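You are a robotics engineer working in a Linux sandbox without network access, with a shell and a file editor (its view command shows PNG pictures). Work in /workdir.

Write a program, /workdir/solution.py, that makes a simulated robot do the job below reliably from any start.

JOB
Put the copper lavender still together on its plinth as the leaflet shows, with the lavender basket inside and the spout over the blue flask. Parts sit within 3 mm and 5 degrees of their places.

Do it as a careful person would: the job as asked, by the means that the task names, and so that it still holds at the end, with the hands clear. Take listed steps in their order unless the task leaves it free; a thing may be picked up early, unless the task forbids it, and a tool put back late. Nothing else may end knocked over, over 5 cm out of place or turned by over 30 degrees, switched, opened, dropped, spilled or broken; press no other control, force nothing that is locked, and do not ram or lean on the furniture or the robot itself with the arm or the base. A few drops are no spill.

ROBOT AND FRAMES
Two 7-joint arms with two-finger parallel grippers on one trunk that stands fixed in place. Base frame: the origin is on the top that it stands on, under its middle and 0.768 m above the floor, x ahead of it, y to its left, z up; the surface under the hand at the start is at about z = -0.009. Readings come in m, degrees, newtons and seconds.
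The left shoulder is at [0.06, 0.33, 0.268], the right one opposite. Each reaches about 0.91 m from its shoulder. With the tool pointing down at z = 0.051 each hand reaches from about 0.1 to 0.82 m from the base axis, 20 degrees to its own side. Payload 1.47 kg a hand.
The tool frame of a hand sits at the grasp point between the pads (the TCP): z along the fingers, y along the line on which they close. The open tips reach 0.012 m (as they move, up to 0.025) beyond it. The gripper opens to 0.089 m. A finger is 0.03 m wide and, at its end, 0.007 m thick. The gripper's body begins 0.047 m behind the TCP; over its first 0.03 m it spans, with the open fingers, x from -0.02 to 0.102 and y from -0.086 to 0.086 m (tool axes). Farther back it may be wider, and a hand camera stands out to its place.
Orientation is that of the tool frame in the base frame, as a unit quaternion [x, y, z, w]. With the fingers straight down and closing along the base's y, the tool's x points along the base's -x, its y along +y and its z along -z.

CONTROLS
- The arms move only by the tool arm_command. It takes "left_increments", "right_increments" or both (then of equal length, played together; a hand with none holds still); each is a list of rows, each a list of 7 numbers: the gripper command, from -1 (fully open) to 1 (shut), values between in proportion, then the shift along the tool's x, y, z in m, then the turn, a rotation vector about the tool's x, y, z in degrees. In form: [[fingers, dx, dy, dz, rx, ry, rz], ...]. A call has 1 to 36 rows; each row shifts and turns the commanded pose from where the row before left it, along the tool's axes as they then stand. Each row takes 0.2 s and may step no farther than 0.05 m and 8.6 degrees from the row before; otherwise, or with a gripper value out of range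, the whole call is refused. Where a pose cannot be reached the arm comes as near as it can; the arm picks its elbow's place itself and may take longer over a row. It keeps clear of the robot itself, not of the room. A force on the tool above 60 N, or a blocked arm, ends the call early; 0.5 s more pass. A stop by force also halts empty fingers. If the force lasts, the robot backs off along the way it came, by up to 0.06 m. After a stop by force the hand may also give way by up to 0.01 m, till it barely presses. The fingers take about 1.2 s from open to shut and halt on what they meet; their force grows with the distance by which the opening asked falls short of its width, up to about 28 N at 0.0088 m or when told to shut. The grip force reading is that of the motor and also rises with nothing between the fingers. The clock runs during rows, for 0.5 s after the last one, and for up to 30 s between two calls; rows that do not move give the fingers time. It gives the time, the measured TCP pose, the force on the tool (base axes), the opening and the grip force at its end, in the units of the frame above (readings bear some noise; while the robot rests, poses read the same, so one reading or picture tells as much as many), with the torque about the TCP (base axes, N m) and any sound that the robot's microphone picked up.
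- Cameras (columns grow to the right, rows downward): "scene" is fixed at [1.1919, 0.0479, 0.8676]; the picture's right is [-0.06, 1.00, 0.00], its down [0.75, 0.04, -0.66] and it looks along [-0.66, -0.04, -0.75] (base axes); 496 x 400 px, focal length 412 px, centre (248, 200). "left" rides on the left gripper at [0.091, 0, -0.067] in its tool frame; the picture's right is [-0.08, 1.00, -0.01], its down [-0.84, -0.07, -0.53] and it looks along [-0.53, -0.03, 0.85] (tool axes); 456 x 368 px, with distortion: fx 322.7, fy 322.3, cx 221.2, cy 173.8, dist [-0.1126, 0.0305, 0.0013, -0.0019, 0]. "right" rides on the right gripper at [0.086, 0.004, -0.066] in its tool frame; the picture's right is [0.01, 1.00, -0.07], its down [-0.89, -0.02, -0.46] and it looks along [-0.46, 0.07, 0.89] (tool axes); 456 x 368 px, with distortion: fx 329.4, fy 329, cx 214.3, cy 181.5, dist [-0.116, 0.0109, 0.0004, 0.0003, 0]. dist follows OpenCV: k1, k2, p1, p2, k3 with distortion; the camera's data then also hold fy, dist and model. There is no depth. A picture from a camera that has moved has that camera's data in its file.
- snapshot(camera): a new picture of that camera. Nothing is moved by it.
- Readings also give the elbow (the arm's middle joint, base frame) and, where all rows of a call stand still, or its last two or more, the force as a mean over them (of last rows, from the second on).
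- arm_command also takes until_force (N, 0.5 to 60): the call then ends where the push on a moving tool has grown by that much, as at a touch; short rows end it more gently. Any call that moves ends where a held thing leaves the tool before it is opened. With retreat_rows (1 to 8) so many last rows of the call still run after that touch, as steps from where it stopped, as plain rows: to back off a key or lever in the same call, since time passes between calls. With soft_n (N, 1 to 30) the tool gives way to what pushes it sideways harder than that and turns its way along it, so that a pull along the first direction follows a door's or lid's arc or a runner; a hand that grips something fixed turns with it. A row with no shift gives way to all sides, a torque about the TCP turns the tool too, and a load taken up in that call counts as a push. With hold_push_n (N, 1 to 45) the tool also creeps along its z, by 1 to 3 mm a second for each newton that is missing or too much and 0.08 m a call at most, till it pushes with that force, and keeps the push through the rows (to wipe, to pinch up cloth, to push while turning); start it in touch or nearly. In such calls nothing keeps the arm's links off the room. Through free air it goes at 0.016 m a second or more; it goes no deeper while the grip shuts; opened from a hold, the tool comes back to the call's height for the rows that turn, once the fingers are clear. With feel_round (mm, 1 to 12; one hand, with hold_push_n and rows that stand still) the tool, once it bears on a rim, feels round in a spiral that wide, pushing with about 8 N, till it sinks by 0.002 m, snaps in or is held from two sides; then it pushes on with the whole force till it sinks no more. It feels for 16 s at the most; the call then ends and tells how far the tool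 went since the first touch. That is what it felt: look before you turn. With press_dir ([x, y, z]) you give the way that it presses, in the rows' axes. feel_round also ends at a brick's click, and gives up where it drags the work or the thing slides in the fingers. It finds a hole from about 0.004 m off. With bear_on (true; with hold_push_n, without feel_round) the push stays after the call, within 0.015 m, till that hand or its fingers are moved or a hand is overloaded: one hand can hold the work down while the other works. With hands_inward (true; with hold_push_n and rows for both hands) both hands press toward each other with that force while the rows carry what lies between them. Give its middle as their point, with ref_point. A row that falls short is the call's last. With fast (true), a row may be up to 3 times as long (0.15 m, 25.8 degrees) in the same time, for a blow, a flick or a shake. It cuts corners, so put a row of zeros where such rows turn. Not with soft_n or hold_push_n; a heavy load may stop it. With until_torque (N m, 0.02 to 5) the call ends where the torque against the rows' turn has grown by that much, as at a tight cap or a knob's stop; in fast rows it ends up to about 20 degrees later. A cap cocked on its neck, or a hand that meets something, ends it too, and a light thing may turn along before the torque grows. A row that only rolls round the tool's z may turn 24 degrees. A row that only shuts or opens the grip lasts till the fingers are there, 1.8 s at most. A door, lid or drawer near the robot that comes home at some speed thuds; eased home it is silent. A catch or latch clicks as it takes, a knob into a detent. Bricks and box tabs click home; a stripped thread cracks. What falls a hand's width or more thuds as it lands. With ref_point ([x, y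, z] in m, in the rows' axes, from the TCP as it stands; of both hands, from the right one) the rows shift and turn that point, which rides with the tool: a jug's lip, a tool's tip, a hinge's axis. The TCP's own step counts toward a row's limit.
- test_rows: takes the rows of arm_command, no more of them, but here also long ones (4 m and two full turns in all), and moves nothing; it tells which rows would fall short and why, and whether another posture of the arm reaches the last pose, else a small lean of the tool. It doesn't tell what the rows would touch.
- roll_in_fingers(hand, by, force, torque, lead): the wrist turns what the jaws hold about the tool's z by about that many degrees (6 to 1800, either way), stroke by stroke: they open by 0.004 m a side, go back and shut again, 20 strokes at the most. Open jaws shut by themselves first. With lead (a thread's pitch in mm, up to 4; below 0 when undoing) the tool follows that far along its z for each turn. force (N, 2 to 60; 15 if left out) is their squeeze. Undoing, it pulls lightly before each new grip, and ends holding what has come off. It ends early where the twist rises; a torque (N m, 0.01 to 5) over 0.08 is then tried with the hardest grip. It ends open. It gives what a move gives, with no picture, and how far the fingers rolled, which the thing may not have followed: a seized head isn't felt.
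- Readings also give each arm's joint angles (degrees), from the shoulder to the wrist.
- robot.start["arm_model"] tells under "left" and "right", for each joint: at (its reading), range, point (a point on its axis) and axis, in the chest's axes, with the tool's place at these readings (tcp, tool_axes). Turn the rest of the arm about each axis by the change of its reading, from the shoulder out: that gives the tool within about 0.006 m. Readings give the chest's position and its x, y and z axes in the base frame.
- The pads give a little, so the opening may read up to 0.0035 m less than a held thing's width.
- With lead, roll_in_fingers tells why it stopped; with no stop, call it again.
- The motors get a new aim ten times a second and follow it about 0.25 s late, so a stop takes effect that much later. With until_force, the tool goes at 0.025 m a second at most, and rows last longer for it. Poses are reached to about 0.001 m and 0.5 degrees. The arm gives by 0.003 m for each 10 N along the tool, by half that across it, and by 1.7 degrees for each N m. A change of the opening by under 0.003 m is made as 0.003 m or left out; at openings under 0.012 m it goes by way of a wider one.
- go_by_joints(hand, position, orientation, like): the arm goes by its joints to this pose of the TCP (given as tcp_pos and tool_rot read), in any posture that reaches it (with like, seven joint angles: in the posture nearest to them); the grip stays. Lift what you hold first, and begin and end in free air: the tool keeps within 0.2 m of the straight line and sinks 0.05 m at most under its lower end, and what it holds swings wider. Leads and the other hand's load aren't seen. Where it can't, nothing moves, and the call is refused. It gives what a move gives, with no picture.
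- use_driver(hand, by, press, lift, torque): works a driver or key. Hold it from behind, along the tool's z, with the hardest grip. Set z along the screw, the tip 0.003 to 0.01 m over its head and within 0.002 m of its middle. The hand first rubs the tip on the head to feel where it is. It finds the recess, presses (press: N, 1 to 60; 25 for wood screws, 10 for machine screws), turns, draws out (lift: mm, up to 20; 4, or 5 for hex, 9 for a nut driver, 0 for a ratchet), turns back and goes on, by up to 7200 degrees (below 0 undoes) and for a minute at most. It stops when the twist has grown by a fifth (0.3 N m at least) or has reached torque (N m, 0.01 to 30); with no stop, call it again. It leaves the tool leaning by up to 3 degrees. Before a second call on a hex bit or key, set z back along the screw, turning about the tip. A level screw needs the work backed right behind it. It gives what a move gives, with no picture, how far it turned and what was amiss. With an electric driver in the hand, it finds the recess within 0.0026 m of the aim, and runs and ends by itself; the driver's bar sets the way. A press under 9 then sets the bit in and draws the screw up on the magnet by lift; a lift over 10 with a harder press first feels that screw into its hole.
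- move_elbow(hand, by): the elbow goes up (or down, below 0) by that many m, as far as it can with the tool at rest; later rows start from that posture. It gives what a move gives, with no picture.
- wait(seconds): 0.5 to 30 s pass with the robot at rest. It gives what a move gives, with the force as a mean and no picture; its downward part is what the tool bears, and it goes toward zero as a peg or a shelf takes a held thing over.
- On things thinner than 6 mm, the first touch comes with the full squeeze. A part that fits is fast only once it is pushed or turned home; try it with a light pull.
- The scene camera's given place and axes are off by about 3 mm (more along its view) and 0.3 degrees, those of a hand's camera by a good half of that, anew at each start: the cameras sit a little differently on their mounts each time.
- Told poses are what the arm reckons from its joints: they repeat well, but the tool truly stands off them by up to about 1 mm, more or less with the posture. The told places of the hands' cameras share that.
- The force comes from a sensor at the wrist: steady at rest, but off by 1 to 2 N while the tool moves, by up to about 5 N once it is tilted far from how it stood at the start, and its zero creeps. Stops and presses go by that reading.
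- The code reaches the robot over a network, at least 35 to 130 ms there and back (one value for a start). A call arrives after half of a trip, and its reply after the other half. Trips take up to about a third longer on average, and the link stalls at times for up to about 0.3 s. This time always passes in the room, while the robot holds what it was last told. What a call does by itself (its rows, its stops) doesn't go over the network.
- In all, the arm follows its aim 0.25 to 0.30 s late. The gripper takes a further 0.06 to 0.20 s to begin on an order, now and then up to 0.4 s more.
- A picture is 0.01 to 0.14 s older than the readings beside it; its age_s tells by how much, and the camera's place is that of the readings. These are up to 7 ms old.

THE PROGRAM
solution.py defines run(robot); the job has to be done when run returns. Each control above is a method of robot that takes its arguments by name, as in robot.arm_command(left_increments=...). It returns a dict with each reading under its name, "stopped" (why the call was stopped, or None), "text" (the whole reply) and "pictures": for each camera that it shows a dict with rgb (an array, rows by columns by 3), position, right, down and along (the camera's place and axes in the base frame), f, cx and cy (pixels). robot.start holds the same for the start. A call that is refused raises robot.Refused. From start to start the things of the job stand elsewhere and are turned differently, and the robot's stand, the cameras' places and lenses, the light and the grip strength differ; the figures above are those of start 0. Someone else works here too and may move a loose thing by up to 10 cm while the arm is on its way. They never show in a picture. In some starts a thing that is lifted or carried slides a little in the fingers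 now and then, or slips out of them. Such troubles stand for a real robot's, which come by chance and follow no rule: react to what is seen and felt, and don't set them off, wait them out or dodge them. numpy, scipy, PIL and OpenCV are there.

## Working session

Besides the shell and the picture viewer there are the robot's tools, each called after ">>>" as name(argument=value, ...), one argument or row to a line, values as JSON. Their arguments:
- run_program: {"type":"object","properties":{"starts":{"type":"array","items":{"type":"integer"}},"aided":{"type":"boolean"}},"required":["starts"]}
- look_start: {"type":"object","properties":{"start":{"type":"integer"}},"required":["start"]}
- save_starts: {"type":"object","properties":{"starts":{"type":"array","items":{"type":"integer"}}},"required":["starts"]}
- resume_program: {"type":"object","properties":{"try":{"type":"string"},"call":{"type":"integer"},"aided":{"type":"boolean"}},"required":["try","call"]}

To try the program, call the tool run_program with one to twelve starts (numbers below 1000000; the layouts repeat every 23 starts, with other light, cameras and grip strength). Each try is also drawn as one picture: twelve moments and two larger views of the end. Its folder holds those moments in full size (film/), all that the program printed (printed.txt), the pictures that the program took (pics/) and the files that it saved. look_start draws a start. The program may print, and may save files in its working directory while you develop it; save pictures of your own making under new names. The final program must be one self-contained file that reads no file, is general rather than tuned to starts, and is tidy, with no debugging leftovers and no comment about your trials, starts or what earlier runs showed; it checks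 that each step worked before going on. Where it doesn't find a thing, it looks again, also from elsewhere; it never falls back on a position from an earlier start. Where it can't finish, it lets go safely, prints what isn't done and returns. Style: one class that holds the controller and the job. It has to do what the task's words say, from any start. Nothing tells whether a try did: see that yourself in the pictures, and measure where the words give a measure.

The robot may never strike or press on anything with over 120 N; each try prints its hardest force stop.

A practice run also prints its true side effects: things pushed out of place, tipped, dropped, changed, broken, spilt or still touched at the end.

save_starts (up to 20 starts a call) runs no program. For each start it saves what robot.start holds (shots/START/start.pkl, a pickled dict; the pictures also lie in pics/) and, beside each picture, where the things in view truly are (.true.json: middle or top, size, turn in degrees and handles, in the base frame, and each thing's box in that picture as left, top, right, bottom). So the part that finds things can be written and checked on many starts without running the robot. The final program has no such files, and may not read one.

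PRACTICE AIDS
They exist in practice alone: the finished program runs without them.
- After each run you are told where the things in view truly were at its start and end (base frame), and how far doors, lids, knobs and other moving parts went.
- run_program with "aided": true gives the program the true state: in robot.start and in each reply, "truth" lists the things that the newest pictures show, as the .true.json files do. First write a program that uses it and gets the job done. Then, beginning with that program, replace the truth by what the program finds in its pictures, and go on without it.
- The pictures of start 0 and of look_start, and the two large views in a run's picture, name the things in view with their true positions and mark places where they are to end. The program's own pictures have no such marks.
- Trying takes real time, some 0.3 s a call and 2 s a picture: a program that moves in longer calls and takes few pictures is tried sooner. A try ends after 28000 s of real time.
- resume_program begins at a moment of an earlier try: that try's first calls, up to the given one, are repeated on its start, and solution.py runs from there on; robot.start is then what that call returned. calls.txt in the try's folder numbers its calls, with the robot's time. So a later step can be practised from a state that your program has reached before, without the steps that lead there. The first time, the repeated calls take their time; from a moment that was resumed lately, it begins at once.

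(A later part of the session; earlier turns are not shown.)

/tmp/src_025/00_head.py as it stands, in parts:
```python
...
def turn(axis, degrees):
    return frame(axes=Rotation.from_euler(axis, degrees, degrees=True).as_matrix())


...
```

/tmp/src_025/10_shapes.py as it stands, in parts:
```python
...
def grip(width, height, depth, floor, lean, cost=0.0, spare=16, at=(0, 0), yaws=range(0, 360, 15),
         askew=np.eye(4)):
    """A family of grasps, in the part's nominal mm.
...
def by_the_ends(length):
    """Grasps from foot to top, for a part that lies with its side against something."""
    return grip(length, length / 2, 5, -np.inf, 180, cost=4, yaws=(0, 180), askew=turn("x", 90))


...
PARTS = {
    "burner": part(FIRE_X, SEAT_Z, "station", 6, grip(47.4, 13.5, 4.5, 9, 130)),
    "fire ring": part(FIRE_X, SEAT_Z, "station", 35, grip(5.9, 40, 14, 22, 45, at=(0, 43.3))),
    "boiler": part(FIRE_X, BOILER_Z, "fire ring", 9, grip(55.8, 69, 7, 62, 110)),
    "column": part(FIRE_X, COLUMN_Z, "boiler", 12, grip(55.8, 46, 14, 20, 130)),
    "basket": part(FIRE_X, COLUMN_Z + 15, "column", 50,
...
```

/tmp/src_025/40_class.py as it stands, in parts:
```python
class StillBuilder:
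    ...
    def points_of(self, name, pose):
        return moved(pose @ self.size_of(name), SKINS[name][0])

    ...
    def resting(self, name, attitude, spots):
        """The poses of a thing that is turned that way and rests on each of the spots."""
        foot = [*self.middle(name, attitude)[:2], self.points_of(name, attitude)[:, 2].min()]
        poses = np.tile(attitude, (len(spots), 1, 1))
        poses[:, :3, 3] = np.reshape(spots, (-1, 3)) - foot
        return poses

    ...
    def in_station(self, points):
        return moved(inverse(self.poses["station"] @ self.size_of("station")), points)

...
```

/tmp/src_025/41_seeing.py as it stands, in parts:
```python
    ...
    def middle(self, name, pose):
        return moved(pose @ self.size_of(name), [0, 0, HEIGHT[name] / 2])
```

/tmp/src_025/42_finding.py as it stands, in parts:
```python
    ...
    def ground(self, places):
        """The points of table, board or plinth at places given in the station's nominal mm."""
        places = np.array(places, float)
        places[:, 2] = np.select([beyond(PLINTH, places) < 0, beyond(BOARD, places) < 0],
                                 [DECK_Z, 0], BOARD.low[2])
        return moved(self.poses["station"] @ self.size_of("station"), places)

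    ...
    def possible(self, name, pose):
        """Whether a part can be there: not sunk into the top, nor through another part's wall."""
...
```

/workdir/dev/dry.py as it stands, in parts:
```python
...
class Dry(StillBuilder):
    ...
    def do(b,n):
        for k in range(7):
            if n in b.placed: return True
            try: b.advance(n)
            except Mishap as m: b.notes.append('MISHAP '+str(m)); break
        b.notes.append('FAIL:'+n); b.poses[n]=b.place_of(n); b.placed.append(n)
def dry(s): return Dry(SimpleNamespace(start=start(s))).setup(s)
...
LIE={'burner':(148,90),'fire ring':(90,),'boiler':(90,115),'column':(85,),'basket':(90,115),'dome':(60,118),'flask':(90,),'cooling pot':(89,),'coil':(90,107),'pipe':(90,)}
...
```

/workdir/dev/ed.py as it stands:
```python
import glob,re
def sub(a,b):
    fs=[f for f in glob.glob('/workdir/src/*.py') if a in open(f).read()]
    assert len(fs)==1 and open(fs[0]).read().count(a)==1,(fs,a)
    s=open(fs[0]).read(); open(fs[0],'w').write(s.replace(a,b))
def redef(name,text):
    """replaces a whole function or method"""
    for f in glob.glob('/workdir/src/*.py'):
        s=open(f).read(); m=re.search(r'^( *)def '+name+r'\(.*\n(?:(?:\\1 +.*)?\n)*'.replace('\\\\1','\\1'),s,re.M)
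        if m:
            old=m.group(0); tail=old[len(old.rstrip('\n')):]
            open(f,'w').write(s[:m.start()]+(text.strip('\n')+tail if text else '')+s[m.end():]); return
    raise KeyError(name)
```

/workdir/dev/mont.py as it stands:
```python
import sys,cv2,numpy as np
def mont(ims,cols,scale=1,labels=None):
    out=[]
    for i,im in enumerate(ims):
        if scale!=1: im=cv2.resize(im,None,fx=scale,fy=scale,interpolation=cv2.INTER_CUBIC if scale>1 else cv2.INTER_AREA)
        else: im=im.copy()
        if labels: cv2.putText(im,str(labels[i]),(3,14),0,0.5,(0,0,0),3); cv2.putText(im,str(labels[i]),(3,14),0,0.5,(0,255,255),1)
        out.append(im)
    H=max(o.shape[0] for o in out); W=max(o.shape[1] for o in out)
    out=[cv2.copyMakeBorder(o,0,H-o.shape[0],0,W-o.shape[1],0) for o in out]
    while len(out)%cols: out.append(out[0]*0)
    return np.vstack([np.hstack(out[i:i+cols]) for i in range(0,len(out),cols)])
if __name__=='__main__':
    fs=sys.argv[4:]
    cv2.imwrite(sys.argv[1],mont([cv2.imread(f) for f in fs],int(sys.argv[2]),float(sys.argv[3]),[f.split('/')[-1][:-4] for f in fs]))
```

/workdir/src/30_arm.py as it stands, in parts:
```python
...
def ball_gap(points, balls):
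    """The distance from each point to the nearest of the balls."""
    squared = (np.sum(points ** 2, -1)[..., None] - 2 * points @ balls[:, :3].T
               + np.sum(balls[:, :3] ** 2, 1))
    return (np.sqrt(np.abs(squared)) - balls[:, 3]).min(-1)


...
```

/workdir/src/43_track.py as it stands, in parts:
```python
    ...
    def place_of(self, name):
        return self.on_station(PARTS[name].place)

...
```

```bash
cd /workdir && P=runs/025_start1015/pics; python3 dev/mont.py v/m.png 3 1.1 $P/179_right.png $P/180_scene.png $P/185_right.png $P/204_right.png $P/215_right.png $P/341_right.png; sed -n 160,185p runs/025_start1015/calls.txt | tr '\n' ';'; cat dev/dry.py
```

```text
160 301.3 s snapshot;161 305.8 s arm_command;162 307.9 s wait;163 309.3 s arm_command;164 312.9 s arm_command;165 314.7 s arm_command;166 314.7 s snapshot;167 319.9 s arm_command;168 321.2 s move_elbow;169 322.2 s arm_command;170 322.3 s snapshot;171 324.5 s arm_command;172 325.5 s arm_command;173 325.5 s snapshot;174 330.5 s arm_command;175 331.8 s move_elbow;176 332.8 s arm_command;177 332.8 s snapshot;178 335.6 s arm_command;179 337.4 s go_by_joints;180 338.4 s arm_command;181 338.4 s snapshot;182 343.5 s arm_command;183 344.5 s arm_command;184 344.5 s snapshot;185 347.9 s arm_command;"""planning-only dry runs: python3 dry.py layouts|lying|shuffle from to"""
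from lab import *
class Dry(StillBuilder):
    def setup(b,s):
        T={NAMES[k]:t for k,t in truth(s).items() if k in NAMES}
        b.reading=dict(b.reading); b.reading['stopped']=None; b.notes=[]; b.rows=0
        for h in HANDS: b.mounts[h]=inverse(b.tool(h))@b.make_view(h,b.reading['pictures'][h]).told
        b.poses={n:tpose(t) for n,t in T.items()}
        b.scale=np.array([T['station']['size'][0]/.316,T['station']['size'][2]/.0896])
        for n in PARTS:
            if n in b.poses and n!='pipe': b.poses[n][:3,3]=b.ground(b.in_station([b.poses[n][:3,3]]))[0]
        b.poses['pipe']=b.on_station(PIPE_REST)
        b.choose_parking()
        for h in HANDS: b.jump(h,b.parking[h])
        return b
    def jump(b,h,t):
        b.reading[h+'_tcp_pos']=t[:3,3].copy(); b.reading[h+'_tool_rot']=Rotation.from_matrix(t[:3,:3]).as_quat()
        b.reading[h+'_joint angles']=solve(b.arms[h],[t])[0][0]
    def travel(b,h,t):
        r=b.route(h,t); b.rows+=len(r)
        if not len(r): b.notes.append(f'NOROUTE:{h}{np.int32(b.tool(h)[:3,3]*1000)}>{np.int32(t[:3,3]*1000)}')
        b.jump(h,t); b.rest(h)
    def rest(b,h): b.reading[h+'_gripper_width']=b.held.width if b.held and b.held.hand==h else (1-b.fingers[h])*FULL_OPENING/2
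    def go_by_joints(b,*a): pass
    def snapshot(b,h): return SimpleNamespace(pose=b.tool(h)@b.mounts[h])
    def match(b,n,v,p,*a,**k): return SimpleNamespace(pose=p)
    def spun(b,n,v,p): return p,9
    def anchored(b,v): return v
    def inspect(b,n):
        V=b.close_views(n); d=[np.linalg.norm(v.pose[:3,3]-b.middle(n,b.poses[n])) for v in V]
        if min(d)>0.26: b.notes.append(f'FAR:{n}{np.round(d,2)}')
        p=b.poses[n]
        if n not in KEYED: b.poses[n]=p@turn("z", np.degrees(np.arctan2(p[2, 1], p[2, 0])))
        return True
    def pick(b,n,h,g):
        b.park(other_hand(h)); b.set_fingers(h,g.wide); p=b.poses[n]; b.travel(h,backed(p@g.tool,APPROACH)); b.set_fingers(h,0)
        b.held=SimpleNamespace(name=n,hand=h,width=g.width,grip=inverse(g.tool)); b.rest(h); b.jump(h,p@g.tool); w=b.way_out(h); b.jump(h,w[-1]); b.notes+=["back:"+n]*(len(w)>1)
    def put(b,goal,sink):
        H=b.held; h=H.hand; b.travel(h,lifted(goal,sink+HOVER)@inverse(H.grip))
        b.poses[H.name]=b.tool(h)@H.grip
        if H.name=='pipe' and len(b.side_views((0,2)))<2: b.notes.append('NOSIDE')
        b.poses[H.name]=goal; b.held=None; b.set_fingers(h,H.width+RELEASE); b.rest(h); b.jump(h,backed(goal@inverse(H.grip),.05))
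        if b.misfit(H.name)>1: b.notes.append(f'aside:{H.name}/{tilt_of(goal):.0f}')
        if 1<tilt_of(goal)<20: b.poses[H.name]=b.resting(H.name,turn('z',yaw_of(goal)),b.ground(b.in_station([b.middle(H.name,goal)])))[0]
    def hand_over(b,m,g):
        H=b.held; t=other_hand(H.hand); b.travel(H.hand,m@inverse(H.grip)); b.travel(t,backed(m@g.tool,.16)); b.jump(t,m@g.tool); b.set_fingers(t,0)
        b.held=SimpleNamespace(name='pipe',hand=t,width=g.width,grip=inverse(g.tool)); b.rest(t)
        b.notes.append(f'handover:{H.hand} gap {cKDTree(moved(b.tool(t),hand_skin(50))).query(moved(b.tool(H.hand),hand_skin(10)))[0].min():.3f}')
        b.jump(H.hand,backed(b.tool(H.hand),.18)); b.park(H.hand)
    def plan_move(b,n):
        p=super().plan_move(n)
        if p.cost>9: b.notes.append(f'{n}:{p.cost:.0f}')
        return p
    def do(b,n):
        for k in range(7):
            if n in b.placed: return True
            try: b.advance(n)
            except Mishap as m: b.notes.append('MISHAP '+str(m)); break
        b.notes.append('FAIL:'+n); b.poses[n]=b.place_of(n); b.placed.append(n)
def dry(s): return Dry(SimpleNamespace(start=start(s))).setup(s)
def drop(b,n,rng,tilt,spread=0.05):
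    """puts a part somewhere between its start and its place"""
    things=np.vstack([b.points_of(o,p) for o,p in b.poses.items() if o!=n]); tree=cKDTree(things[things[:,2]>b.poses['station'][2,3]+.003][:,:2])
    for _ in range(999):
        u=rng.random()**2; c=b.poses[n][:3,3]*(1-u)+u*b.place_of(n)[:3,3]+rng.normal(0,spread,3)
        if beyond(BOARD,b.in_station([c]))[0]>40: continue
        P=b.resting(n,turn('z',rng.uniform(0,360))@(turn('x',rng.choice([-90,90])) if n=='pipe' else turn('y',tilt)@turn('z',rng.uniform(70,290))),b.ground(b.in_station([c])))[0]
        q=b.points_of(n,P)
        if tree.query(q[:,:2])[0].min()>.003 and ball_gap(q,b.trunk).min()>0 and b.possible(n,P): return P
LIE={'burner':(148,90),'fire ring':(90,),'boiler':(90,115),'column':(85,),'basket':(90,115),'dome':(60,118),'flask':(90,),'cooling pot':(89,),'coil':(90,107),'pipe':(90,)}
if __name__=='__main__':
    mode=sys.argv[1]
    for s in range(int(sys.argv[2]),int(sys.argv[3])):
        t0=time.time(); rng=np.random.default_rng(s)
        if mode=='lying':
            b=dry(s%23); names=sys.argv[4].split(',') if len(sys.argv)>4 else list(PARTS); n=names[s%len(names)]
            if n not in b.poses: continue
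            for o in list(PARTS)[:list(PARTS).index(n)]: b.poses[o]=b.place_of(o); b.placed.append(o)
            b.poses[n]=P=drop(b,n,rng,rng.choice(LIE[n])); b.do(n); print(s,n,np.int32(P[:3,3]*1000),P[:3,2].round(1),*b.notes,f'{time.time()-t0:.0f}s',flush=True)
            continue
        if mode=='moved':
            b=dry(s%23); names=sys.argv[4].split(',') if len(sys.argv)>4 else list(PARTS)[:-1]; n=names[s%len(names)]
            if n not in b.poses: continue
            for o in list(PARTS)[:list(PARTS).index(n)]: b.poses[o]=b.place_of(o); b.placed.append(o)
            things=np.vstack([b.points_of(o,p) for o,p in b.poses.items() if o!=n]); tree=cKDTree(things[things[:,2]>b.poses['station'][2,3]+.003][:,:2])
            opts=[]
            for _ in range(300):
                a=rng.uniform(0,6.283); c=b.poses[n][:3,3]+rng.uniform(.05,.1)*np.array([np.cos(a),np.sin(a),0])
                if beyond(BOARD,b.in_station([c]))[0]>0: continue
                P=frame(b.ground(b.in_station([c]))[0])@frame(axes=b.poses[n][:3,:3]); q=b.points_of(n,P); g=min(tree.query(q[:,:2])[0].min(),ball_gap(q,b.trunk).min())
                if g>.007 and b.possible(n,P): opts.append((-np.sum(np.linalg.norm(things-c-[0,0,.1],axis=1)<.09),len(opts),P))
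                if len(opts)==6: break
            if not opts: continue
            b.poses[n]=P=min(opts)[2]; b.do(n)
            if b.notes: print(s,n,np.int32(b.in_station([P[:3,3]])[0]),*b.notes,f'{time.time()-t0:.0f}s',flush=True)
            continue
        b=dry(s%23); miss=[n for n in SEARCH_ORDER if n not in b.poses]
        if mode=='shuffle':
            ns=[n for n in PARTS if n in b.poses and n!='pipe']; P0=dict(b.poses)
            for _ in range(200):
                for n,m in zip(ns,rng.permutation(ns)): b.poses[n]=frame(P0[m][:3,3])@turn('z',rng.uniform(0,360))
                pts={n:b.points_of(n,b.poses[n]) for n in b.poses}; pts['station']=pts['station'][pts['station'][:,2]>b.poses['station'][2,3]+.003]
                if all(cKDTree(np.vstack([q[::2] for o,q in pts.items() if o!=n])).query(pts[n][::2],distance_upper_bound=.02)[0].min()>.015 and ball_gap(pts[n],b.trunk).min()>0.005 for n in ns): break
            else: b.poses=P0; miss.append('unshuffled')
        for n in PARTS:
            if n in b.poses: b.do(n)
            else: b.poses[n]=b.place_of(n); b.placed.append(n)
        print(s,miss,b.rows,*b.notes,f'{time.time()-t0:.0f}s',flush=True)
```

View /workdir/v/m.png

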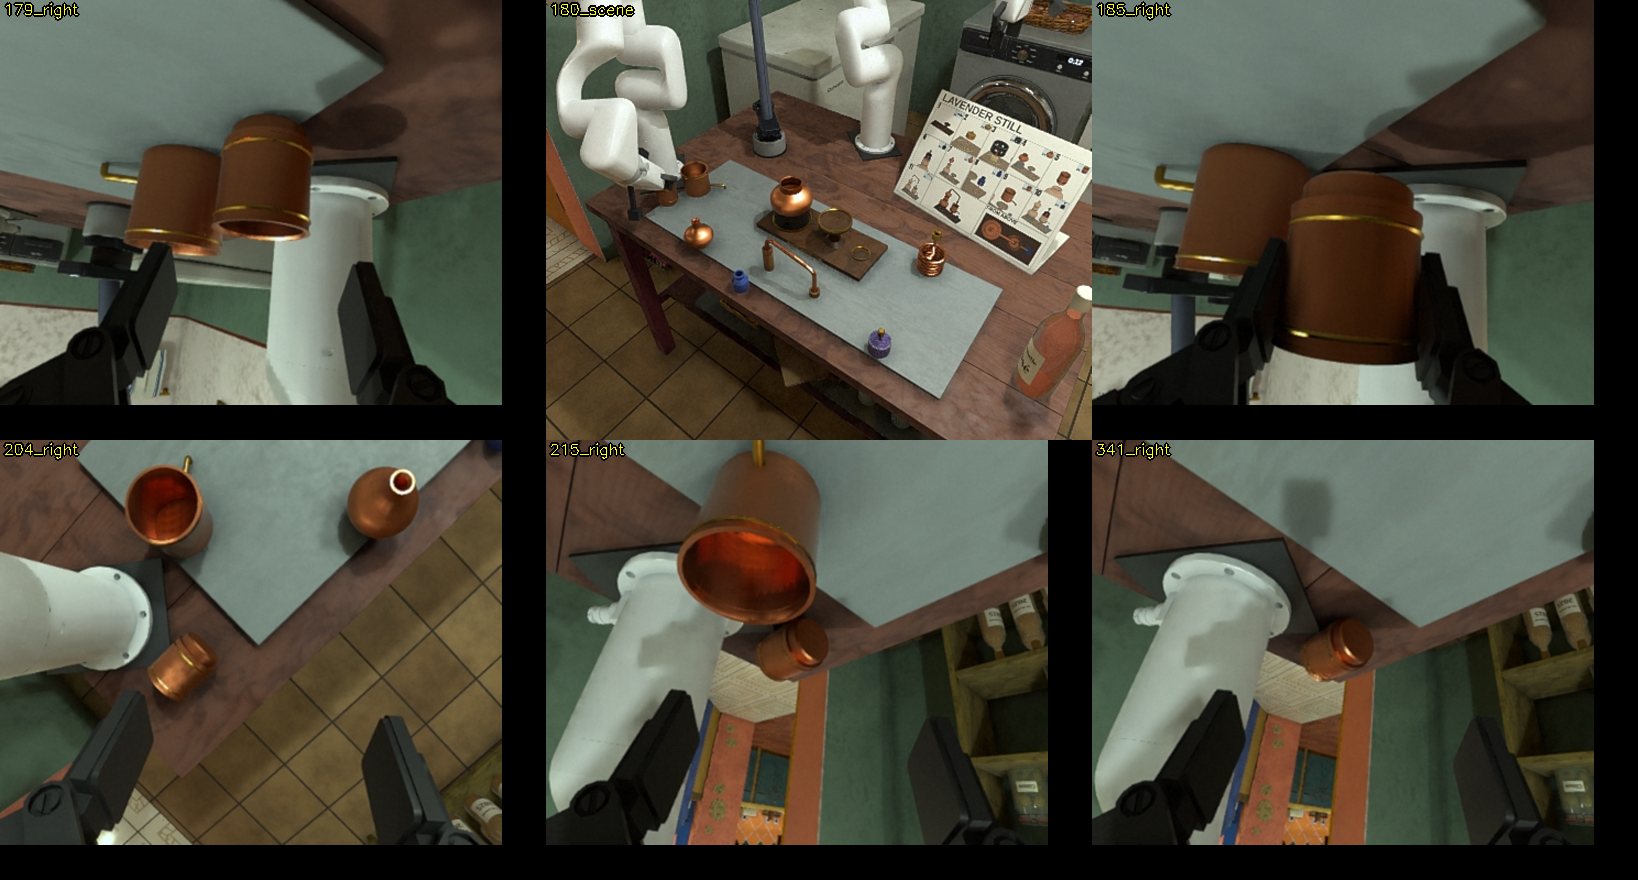

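```bash
cd /workdir && sed -n 1,125p src/10_shapes.py
```

```text
# ---------------------------------------------------------------- shapes
# In mm at nominal size, with the origin under the middle of the foot.

def lathe(paint, profile, at=(0, 0), lines="creases"):
    """A turned piece; its closed (radius, height) profile runs anticlockwise.

    lines tells what to look for in pictures: all "creases", the "contour" or just the "flanks".
    """
    profile = np.array(profile, float)
    radius, top = profile.max(0)
    solid = np.zeros((int(top * 4) + 4, int(radius * 4) + 4), np.uint8)
    cv2.fillPoly(solid, [np.int32(profile * 4)], 1)
    at = np.array([*at, 0.0])
    return SimpleNamespace(kind="lathe", paint=paint, profile=profile, at=at, solid=solid > 0,
                           lines=lines, low=at + [-radius, -radius, profile[:, 1].min()],
                           high=at + [radius, radius, top])


def tube(paint, radius, path):
    return SimpleNamespace(kind="tube", paint=paint, radius=radius, path=np.array(path, float))


def box(paint, low, high):
    return SimpleNamespace(kind="box", paint=paint, low=np.array(low, float),
                           high=np.array(high, float))


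def sleeve(paint, inner, outer, foot, top, **options):
    return lathe(paint, [(inner, foot), (outer, foot), (outer, top), (inner, top)], **options)


def seat(x, inner, outer, foot, top):
    """A low brass rim with a chamfer inside."""
    return lathe("brass", [(inner, foot), (outer, foot), (outer, top), (inner + 1.5, top),
                           (inner, top - 1.5)], (x, 0), "contour")


def curve(*knots):
    """A smooth run of points through the knots."""
    length = np.r_[0, np.cumsum(np.linalg.norm(np.diff(knots, axis=0), axis=1))]
    between = np.interp(np.arange(0, len(knots) - 0.9, 0.5), np.arange(len(knots)), length)
    return list(CubicSpline(length, knots)(between))


def helix(radius, degrees, foot, top):
    """A run of points that rises anticlockwise through that angle and ends on the x axis."""
    angles = np.radians(np.linspace(-degrees, 0, 25))
    return list(np.c_[radius * np.cos(angles), radius * np.sin(angles), np.linspace(foot, top, 25)])


FIRE_X, STAND_X, FLASK_X = -91.2, 43.2, 120.0
DECK_Z, STAND_Z = 16.3, 84.1
PIPE_HALF, PIPE_RADIUS = 67.2, 4.85
BOARD = box("slate", (-430.6, -210.3, -11.7), (430.6, 114.0, 0))
PLINTH = box("wood", (-157.1, -66.15, 0), (157.1, 66.15, DECK_Z))
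PIPE_REST = (28.7, -153.5, 3.7)
PEGS = [(PIPE_REST[0] + side * PIPE_HALF, PIPE_REST[1]) for side in (-1, 1)]
LEAFLET_LEAN = 31.0

# The spout and the coil's lead-in show which way these otherwise round parts are turned.
POINTERS = {
    "cooling pot": tube("brass", 3, [(37, 0, 18), (70, 0, 14.2), (75, 0, 13.4), (76.9, 0, 10),
                                     (76.9, 0, 4)]),
    "coil": tube("copper", 2.7, [(28.9, 0.5, 55.4), (24.9, 12, 55.1), (10.9, 10, 62), (0, 0, 67.9)]),
}
PAST_THE_CUP = (-0.3, -0.13, -1)

SHAPES = {
    "station": [
        BOARD, PLINTH,
        seat(FIRE_X, 25.1, 27.4, DECK_Z, 22.6),
        seat(FIRE_X, 48.0, 50.8, DECK_Z, 23.4),
        seat(FLASK_X, 20.5, 22.7, DECK_Z, 22.6),
        seat(STAND_X, 37.8, 40.9, STAND_Z, 89.5),
        lathe("wood", [(0, DECK_Z), (26.6, DECK_Z), (14.3, 25), (14.3, 72), (40.9, 78.3),
                       (40.9, STAND_Z), (0, STAND_Z)], (STAND_X, 0), "contour"),
        sleeve("wood", 7.3, 12.1, 0, 66.9, at=PEGS[0]),
        sleeve("wood", 7.3, 12.1, 0, 14.6, at=PEGS[1])],
    "leaflet": [box("paper", (-210, 0, 0), (210, 2, 299))],
    "burner": [
        lathe("brass", [(0, 0), (23.9, 0), (23.9, 18.1), (6.8, 21.1), (6.8, 29.1), (0, 29.1)]),
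        sleeve("paper", 0, 3.1, 29.1, 34.2, lines="contour")],
    "fire ring": [sleeve("iron", 43.1, 46.1, 0, 51.8, lines="contour")],
    "boiler": [
        lathe("copper", [(0, 0), (41, 0), (41, 7),
                         *curve((46.8, 7), (51.8, 17), (53.3, 29), (49.2, 42), (39.8, 53), (28.2, 60.5)),
                         (28.2, 77.1), (25.5, 77.1), (25.5, 57.8), (49, 30), (36, 3), (0, 3)])],
    "column": [
        lathe("copper", [(0, 0), (22.8, 0), (22.8, 10.3), (27.4, 10.3), (27.4, 55), (28.3, 60),
                         (28.3, 64), (25.6, 64), (23.6, 59), (23.6, 12.5), (0, 12.5)])],
    "basket": [
        sleeve("lavender", 0, 22.55, 0, 31.5, lines="contour"),
        lathe("brass", [(0, 31.5), (2.5, 31.5), (2.5, 46.5), (6.3, 49.5), (6.3, 62.9), (5, 65.4),
                        (0, 65.4)], lines="contour")],
    "dome": [
        lathe("copper", [(0, 0), (22.7, 0), (22.7, 11.5),
                         *curve((29, 11.5), (34.2, 20), (36, 29), (31.2, 40), (19.1, 51), (10.9, 60)),
                         (11, 76.7), (8.5, 76.7), (5.8, 73.4), (5.8, 64), (0, 64)])],
    "flask": [
        lathe("blue", [(0, 0), (18.9, 0), (18.9, 27.5), (11.2, 37.4), (12, 47.4), (8.2, 47.4),
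                       (8.2, 20), (0, 20)], lines="contour")],
    "cooling pot": [
        lathe("copper", [(0, 0), (36.2, 0), (36.2, 62), (37.4, 68), (37.4, 71.6), (34.5, 71.6),
                         (34.1, 2.3), (0, 2.3)]),
        POINTERS["cooling pot"]],
    "coil": [
        sleeve("copper", 26.9, 31.5, 0, 46, lines="flanks"),
        tube("copper", 2.7, helix(28.9, 320, 47, 55.4)),
        tube("copper", 2.7, [(0, 0, 67.9), (0, 0, 98)]),
        lathe("brass", [(0, 95.8), (10.9, 100.8), (10.9, 115.5), (8.4, 115.5), (5.8, 112),
                        (5.8, 100.2), (0, 100.2)]),
        POINTERS["coil"]],
    "pipe": [
        tube("copper", PIPE_RADIUS, [(-PIPE_HALF, 0, 52),
                             *curve((-PIPE_HALF, 0, 70), (-66.4, 0, 82), (-61.2, 0, 90.4), (-49, 0, 96)),
                             *curve((55, 0, 75.1), (63.9, 0, 68), (67.7, 0, 55), (PIPE_HALF, 0, 30)),
                             (PIPE_HALF, 0, 0)])],
}


def profile_sides(piece):
    """Start, end and outward normal of each side of a lathe's profile."""
    start, end = piece.profile, np.roll(piece.profile, -1, 0)
    return start, end, unit(end - start)[:, ::-1] * [1, -1]
```

```bash
cd /workdir && cat > dev/t24.py <<'E'
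"""lying parts near the right arm's foot: python3 t24.py from to names"""
from dry import *
def near_foot(b,n,rng,tilt):
    things=np.vstack([b.points_of(o,p) for o,p in b.poses.items() if o!=n]); tree=cKDTree(things[things[:,2]>b.poses['station'][2,3]+.003][:,:2])
    for _ in range(999):
        a=np.radians(rng.uniform(-50,100)); c=b.arms['right'].shoulder*[1,1,0]+rng.uniform(.1,.2)*np.array([np.cos(a),np.sin(a),0])
        P=b.resting(n,turn('z',rng.uniform(0,360))@turn('y',tilt)@turn('z',rng.uniform(70,290)),b.ground(b.in_station([c])))[0]
        q=b.points_of(n,P)
        if tree.query(q[:,:2])[0].min()>.003 and ball_gap(q,b.trunk).min()>0 and b.possible(n,P): return P
if __name__=='__main__':
  for s in range(int(sys.argv[1]),int(sys.argv[2])):
    t0=time.time(); rng=np.random.default_rng(s); names=sys.argv[3].split(','); n=names[s%len(names)]
    b=dry([3,0,1,2,4,5,6,7,8,9,10,13,15,16,19,21][s//len(names)%16])
    if n not in b.poses: continue
    for o in list(PARTS)[:list(PARTS).index(n)]: b.poses[o]=b.place_of(o); b.placed.append(o)
    b.poses[n]=P=near_foot(b,n,rng,rng.choice(LIE[n]))
    if s==0: b.poses[n]=P=b.resting(n,turn('z',-140)@turn('y',88),b.ground(b.in_station([(.164,-.393,0)])))[0]
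    m=b.middle(n,P); b.do(n); print(s,n,np.int32(m*1000),int(1000*np.hypot(*(m-b.arms['right'].shoulder)[:2])),P[:3,2].round(1),*[x for x in b.notes if not x.startswith(('FAR','MISHAP'))],f'{time.time()-t0:.0f}s',flush=True)
E
cd dev; export OMP_NUM_THREADS=1; timeout 550 python3 t24.py 0 16 "column,cooling pot" > /tmp/a.txt 2>&1 & timeout 550 python3 t24.py 16 32 "column,cooling pot" > /tmp/b.txt 2>&1; wait; cat /tmp/a.txt /tmp/b.txt | cut -c1-200
```

```text
0 column [ 164 -392   23] 121 [-0.8 -0.6  0. ] column:inf back:cooling pot aside:cooling pot/0 column:inf FAIL:column 76s
1 cooling pot [ 234 -242   43] 195 [0.6 0.8 0. ] cooling pot:11 aside:cooling pot/0 12s
2 column [ 187 -354   20] 129 [ 0.4 -0.9  0.1] column:10 aside:column/0 10s
3 cooling pot [ 176 -413   28] 143 [-1.   0.1  0. ] cooling pot:inf FAIL:cooling pot 17s
4 column [ 163 -239   35] 137 [ 0.3 -0.9  0.1] column:inf aside:cooling pot/0 column:17 back:column aside:column/85 column:12 aside:column/0 102s
5 cooling pot [ 119 -159   43] 180 [-1.  -0.1  0. ] cooling pot:12 NOROUTE:right[ 212 -170  167]>[  31 -158   61] aside:cooling pot/0 22s
6 column [ 175 -261   32] 134 [-0.7  0.7  0.1] column:20 back:column aside:column/85 column:12 back:column aside:column/0 74s
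7 cooling pot [ 196 -198   40] 189 [ 0.2 -1.   0. ] cooling pot:10 aside:cooling pot/12 23s
8 column [ 258 -333   37] 198 [-0.4  0.9  0.1] back:column aside:column/0 15s
9 cooling pot [ 163 -168   45] 191 [ 0.6 -0.8  0. ] aside:cooling pot/0 10s
10 column [  52 -209   26] 120 [ 0.5 -0.9  0.1] column:inf back:cooling pot aside:cooling pot/0 column:inf FAIL:column 81s
11 cooling pot [ 188 -406   34] 149 [-0.8 -0.6  0. ] cooling pot:23 aside:cooling pot/25 28s
16 column [ 191 -453   28] 180 [0.4 0.9 0.1] column:16 aside:column/25 42s
17 cooling pot [ 192 -372   36] 138 [-0.9  0.4  0. ] cooling pot:inf FAIL:cooling pot 19s
18 column [ 164 -289   37] 112 [-0.4  0.9  0.1] column:inf aside:dome/0 column:inf aside:cooling pot/0 column:inf FAIL:column 141s
19 cooling pot [ 247 -286   45] 192 [-0.1  1.   0. ] back:cooling pot aside:cooling pot/0 back:cooling pot 26s
20 column [ 211 -274   39] 161 [-0.9 -0.3  0.1] back:column aside:column/85 column:14 aside:column/0 61s
21 cooling pot [ 122 -182   48] 160 [-0.2 -1.   0. ] cooling pot:13 back:cooling pot aside:cooling pot/89 cooling pot:16 aside:cooling pot/0 50s
22 column [ 179 -319   40] 119 [0.8 0.5 0.1] column:inf back:cooling pot aside:cooling pot/0 column:11 back:column aside:column/0 68s
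23 cooling pot [ 156 -197   47] 164 [0.7 0.7 0. ] cooling pot:17 aside:cooling pot/0 11s
24 column [ 147 -170   39] 182 [-0.2 -1.   0.1] column:17 back:column aside:column/85 column:17 aside:column/0 60s
25 cooling pot [ 238 -320   47] 178 [0.6 0.8 0. ] aside:cooling pot/0 11s
26 column [ 172 -280   34] 123 [0.9 0.4 0.1] back:column aside:column/0 14s
27 cooling pot [ 135 -222   42] 131 [0.7 0.7 0. ] aside:cooling pot/0 18s
```

```bash
cd /workdir && python3 - <<'E'
import sys; sys.path.insert(0,'dev')
from ed import sub
sub('''def by_the_ends(length):
    """Grasps from foot to top, for a part that lies with its side against something."""
    return grip(length, length / 2, 5, -np.inf, 180, cost=4, yaws=(0, 180), askew=turn("x", 90))
''','''def by_the_ends(length, rim=0):
    """Grasps from foot to top, for a part that lies with its side against something.

    A wide top is taken at its rim, which has that radius.
    """
    return grip(length, length / 2, min(5, 17 - rim), -np.inf, 180, cost=4, yaws=(0, 180), askew=turn("x", 90))
''')
sub('''grip(55.8, 46, 14, 20, 130)),''','''grip(55.8, 46, 14, 20, 130), by_the_ends(64, 27)),''')
sub('''grip(72.5, 54, 14, 28, 130, yaws=range(60, 301, 15))),''','''grip(72.5, 54, 14, 28, 130, yaws=range(60, 301, 15)), by_the_ends(71.6, 36)),''')
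E
cd dev; sed -i 's/for s in range(int(sys.argv\[1\]),int(sys.argv\[2\])):/for s in (range(int(sys.argv[1]),int(sys.argv[2])) if sys.argv[2]!="-" else map(int,sys.argv[1].split(","))):/' t24.py; export OMP_NUM_THREADS=1; timeout 550 python3 t24.py 0,3,10,4,6 - "column,cooling pot" > /tmp/a.txt 2>&1 & timeout 550 python3 t24.py 17,18,20,21,22,1 - "column,cooling pot" > /tmp/b.txt 2>&1; wait; cat /tmp/a.txt /tmp/b.txt | cut -c1-200
```

```text
0 column [ 164 -392   23] 121 [-0.8 -0.6  0. ] column:11 back:column aside:column/88 aside:column/88 column:9 back:column aside:column/25 186s
3 cooling pot [ 176 -413   28] 143 [-1.   0.1  0. ] cooling pot:16 aside:cooling pot/89 cooling pot:12 aside:cooling pot/25 67s
10 column [  52 -209   26] 120 [ 0.5 -0.9  0.1] column:inf back:cooling pot aside:cooling pot/0 column:inf FAIL:column 95s
4 column [ 163 -239   35] 137 [ 0.3 -0.9  0.1] column:inf aside:cooling pot/0 column:11 aside:column/85 column:12 aside:column/25 173s
17 cooling pot [ 192 -372   36] 138 [-0.9  0.4  0. ] cooling pot:18 back:cooling pot aside:cooling pot/89 cooling pot:18 aside:cooling pot/25 89s
18 column [ 164 -289   37] 112 [-0.4  0.9  0.1] column:15 back:column aside:column/85 column:12 aside:column/0 65s
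20 column [ 211 -274   39] 161 [-0.9 -0.3  0.1] back:column aside:column/85 column:14 aside:column/0 73s
21 cooling pot [ 122 -182   48] 160 [-0.2 -1.   0. ] cooling pot:13 back:cooling pot aside:cooling pot/89 cooling pot:16 aside:cooling pot/0 63s
22 column [ 179 -319   40] 119 [0.8 0.5 0.1] column:inf back:cooling pot aside:cooling pot/0 column:11 back:column aside:column/0 73s
1 cooling pot [ 234 -242   43] 195 [0.6 0.8 0. ] cooling pot:11 aside:cooling pot/0 13s
```

```bash
cd /workdir && python3 - <<'E'
import sys; sys.path.insert(0,'dev')
from ed import sub
sub('''        puts = np.reshape(goals, (-1, 4, 4)) @ offsets[:, None]
        options = []
''','''        puts = np.reshape(goals, (-1, 4, 4)) @ offsets[:, None]
        steepness = np.maximum(np.abs(picks[:, 2, 1]), np.abs(puts[..., 2, 1]).min(1, initial=1))
        finger_beneath = (steepness > 0.85) & (name != "pipe")
        options = []
''')
sub('''usable = np.flatnonzero(np.isfinite(cost))''','''usable = np.flatnonzero(np.isfinite(cost) & ~finger_beneath)''')
E
cd dev; export OMP_NUM_THREADS=1; timeout 570 python3 t24.py 0,3,10,4,6 - "column,cooling pot" > /tmp/a.txt 2>&1 & timeout 570 python3 t24.py 17,18,20,21,22,1 - "column,cooling pot" > /tmp/b.txt 2>&1; wait; cat /tmp/a.txt /tmp/b.txt | cut -c1-200
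```

```text
0 column [ 164 -392   23] 121 [-0.8 -0.6  0. ] column:11 back:column aside:column/88 aside:column/88 column:9 back:column aside:column/25 107s
3 cooling pot [ 176 -413   28] 143 [-1.   0.1  0. ] cooling pot:16 aside:cooling pot/89 cooling pot:12 aside:cooling pot/25 40s
10 column [  52 -209   26] 120 [ 0.5 -0.9  0.1] column:inf back:cooling pot aside:cooling pot/0 column:inf FAIL:column 46s
4 column [ 163 -239   35] 137 [ 0.3 -0.9  0.1] column:inf aside:cooling pot/0 back:column aside:column/85 column:13 back:column aside:column/12 92s
6 column [ 175 -261   32] 134 [-0.7  0.7  0.1] column:20 back:column aside:column/85 column:11 back:column aside:column/0 52s
17 cooling pot [ 192 -372   36] 138 [-0.9  0.4  0. ] cooling pot:18 back:cooling pot aside:cooling pot/89 cooling pot:18 aside:cooling pot/25 50s
18 column [ 164 -289   37] 112 [-0.4  0.9  0.1] column:15 back:column aside:column/85 column:12 aside:column/0 38s
20 column [ 211 -274   39] 161 [-0.9 -0.3  0.1] back:column aside:column/85 column:14 aside:column/0 48s
21 cooling pot [ 122 -182   48] 160 [-0.2 -1.   0. ] cooling pot:13 back:cooling pot aside:cooling pot/89 cooling pot:10 aside:cooling pot/0 47s
22 column [ 179 -319   40] 119 [0.8 0.5 0.1] column:inf back:cooling pot aside:cooling pot/0 back:column aside:column/0 46s
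1 cooling pot [ 234 -242   43] 195 [0.6 0.8 0. ] aside:cooling pot/0 15s
```

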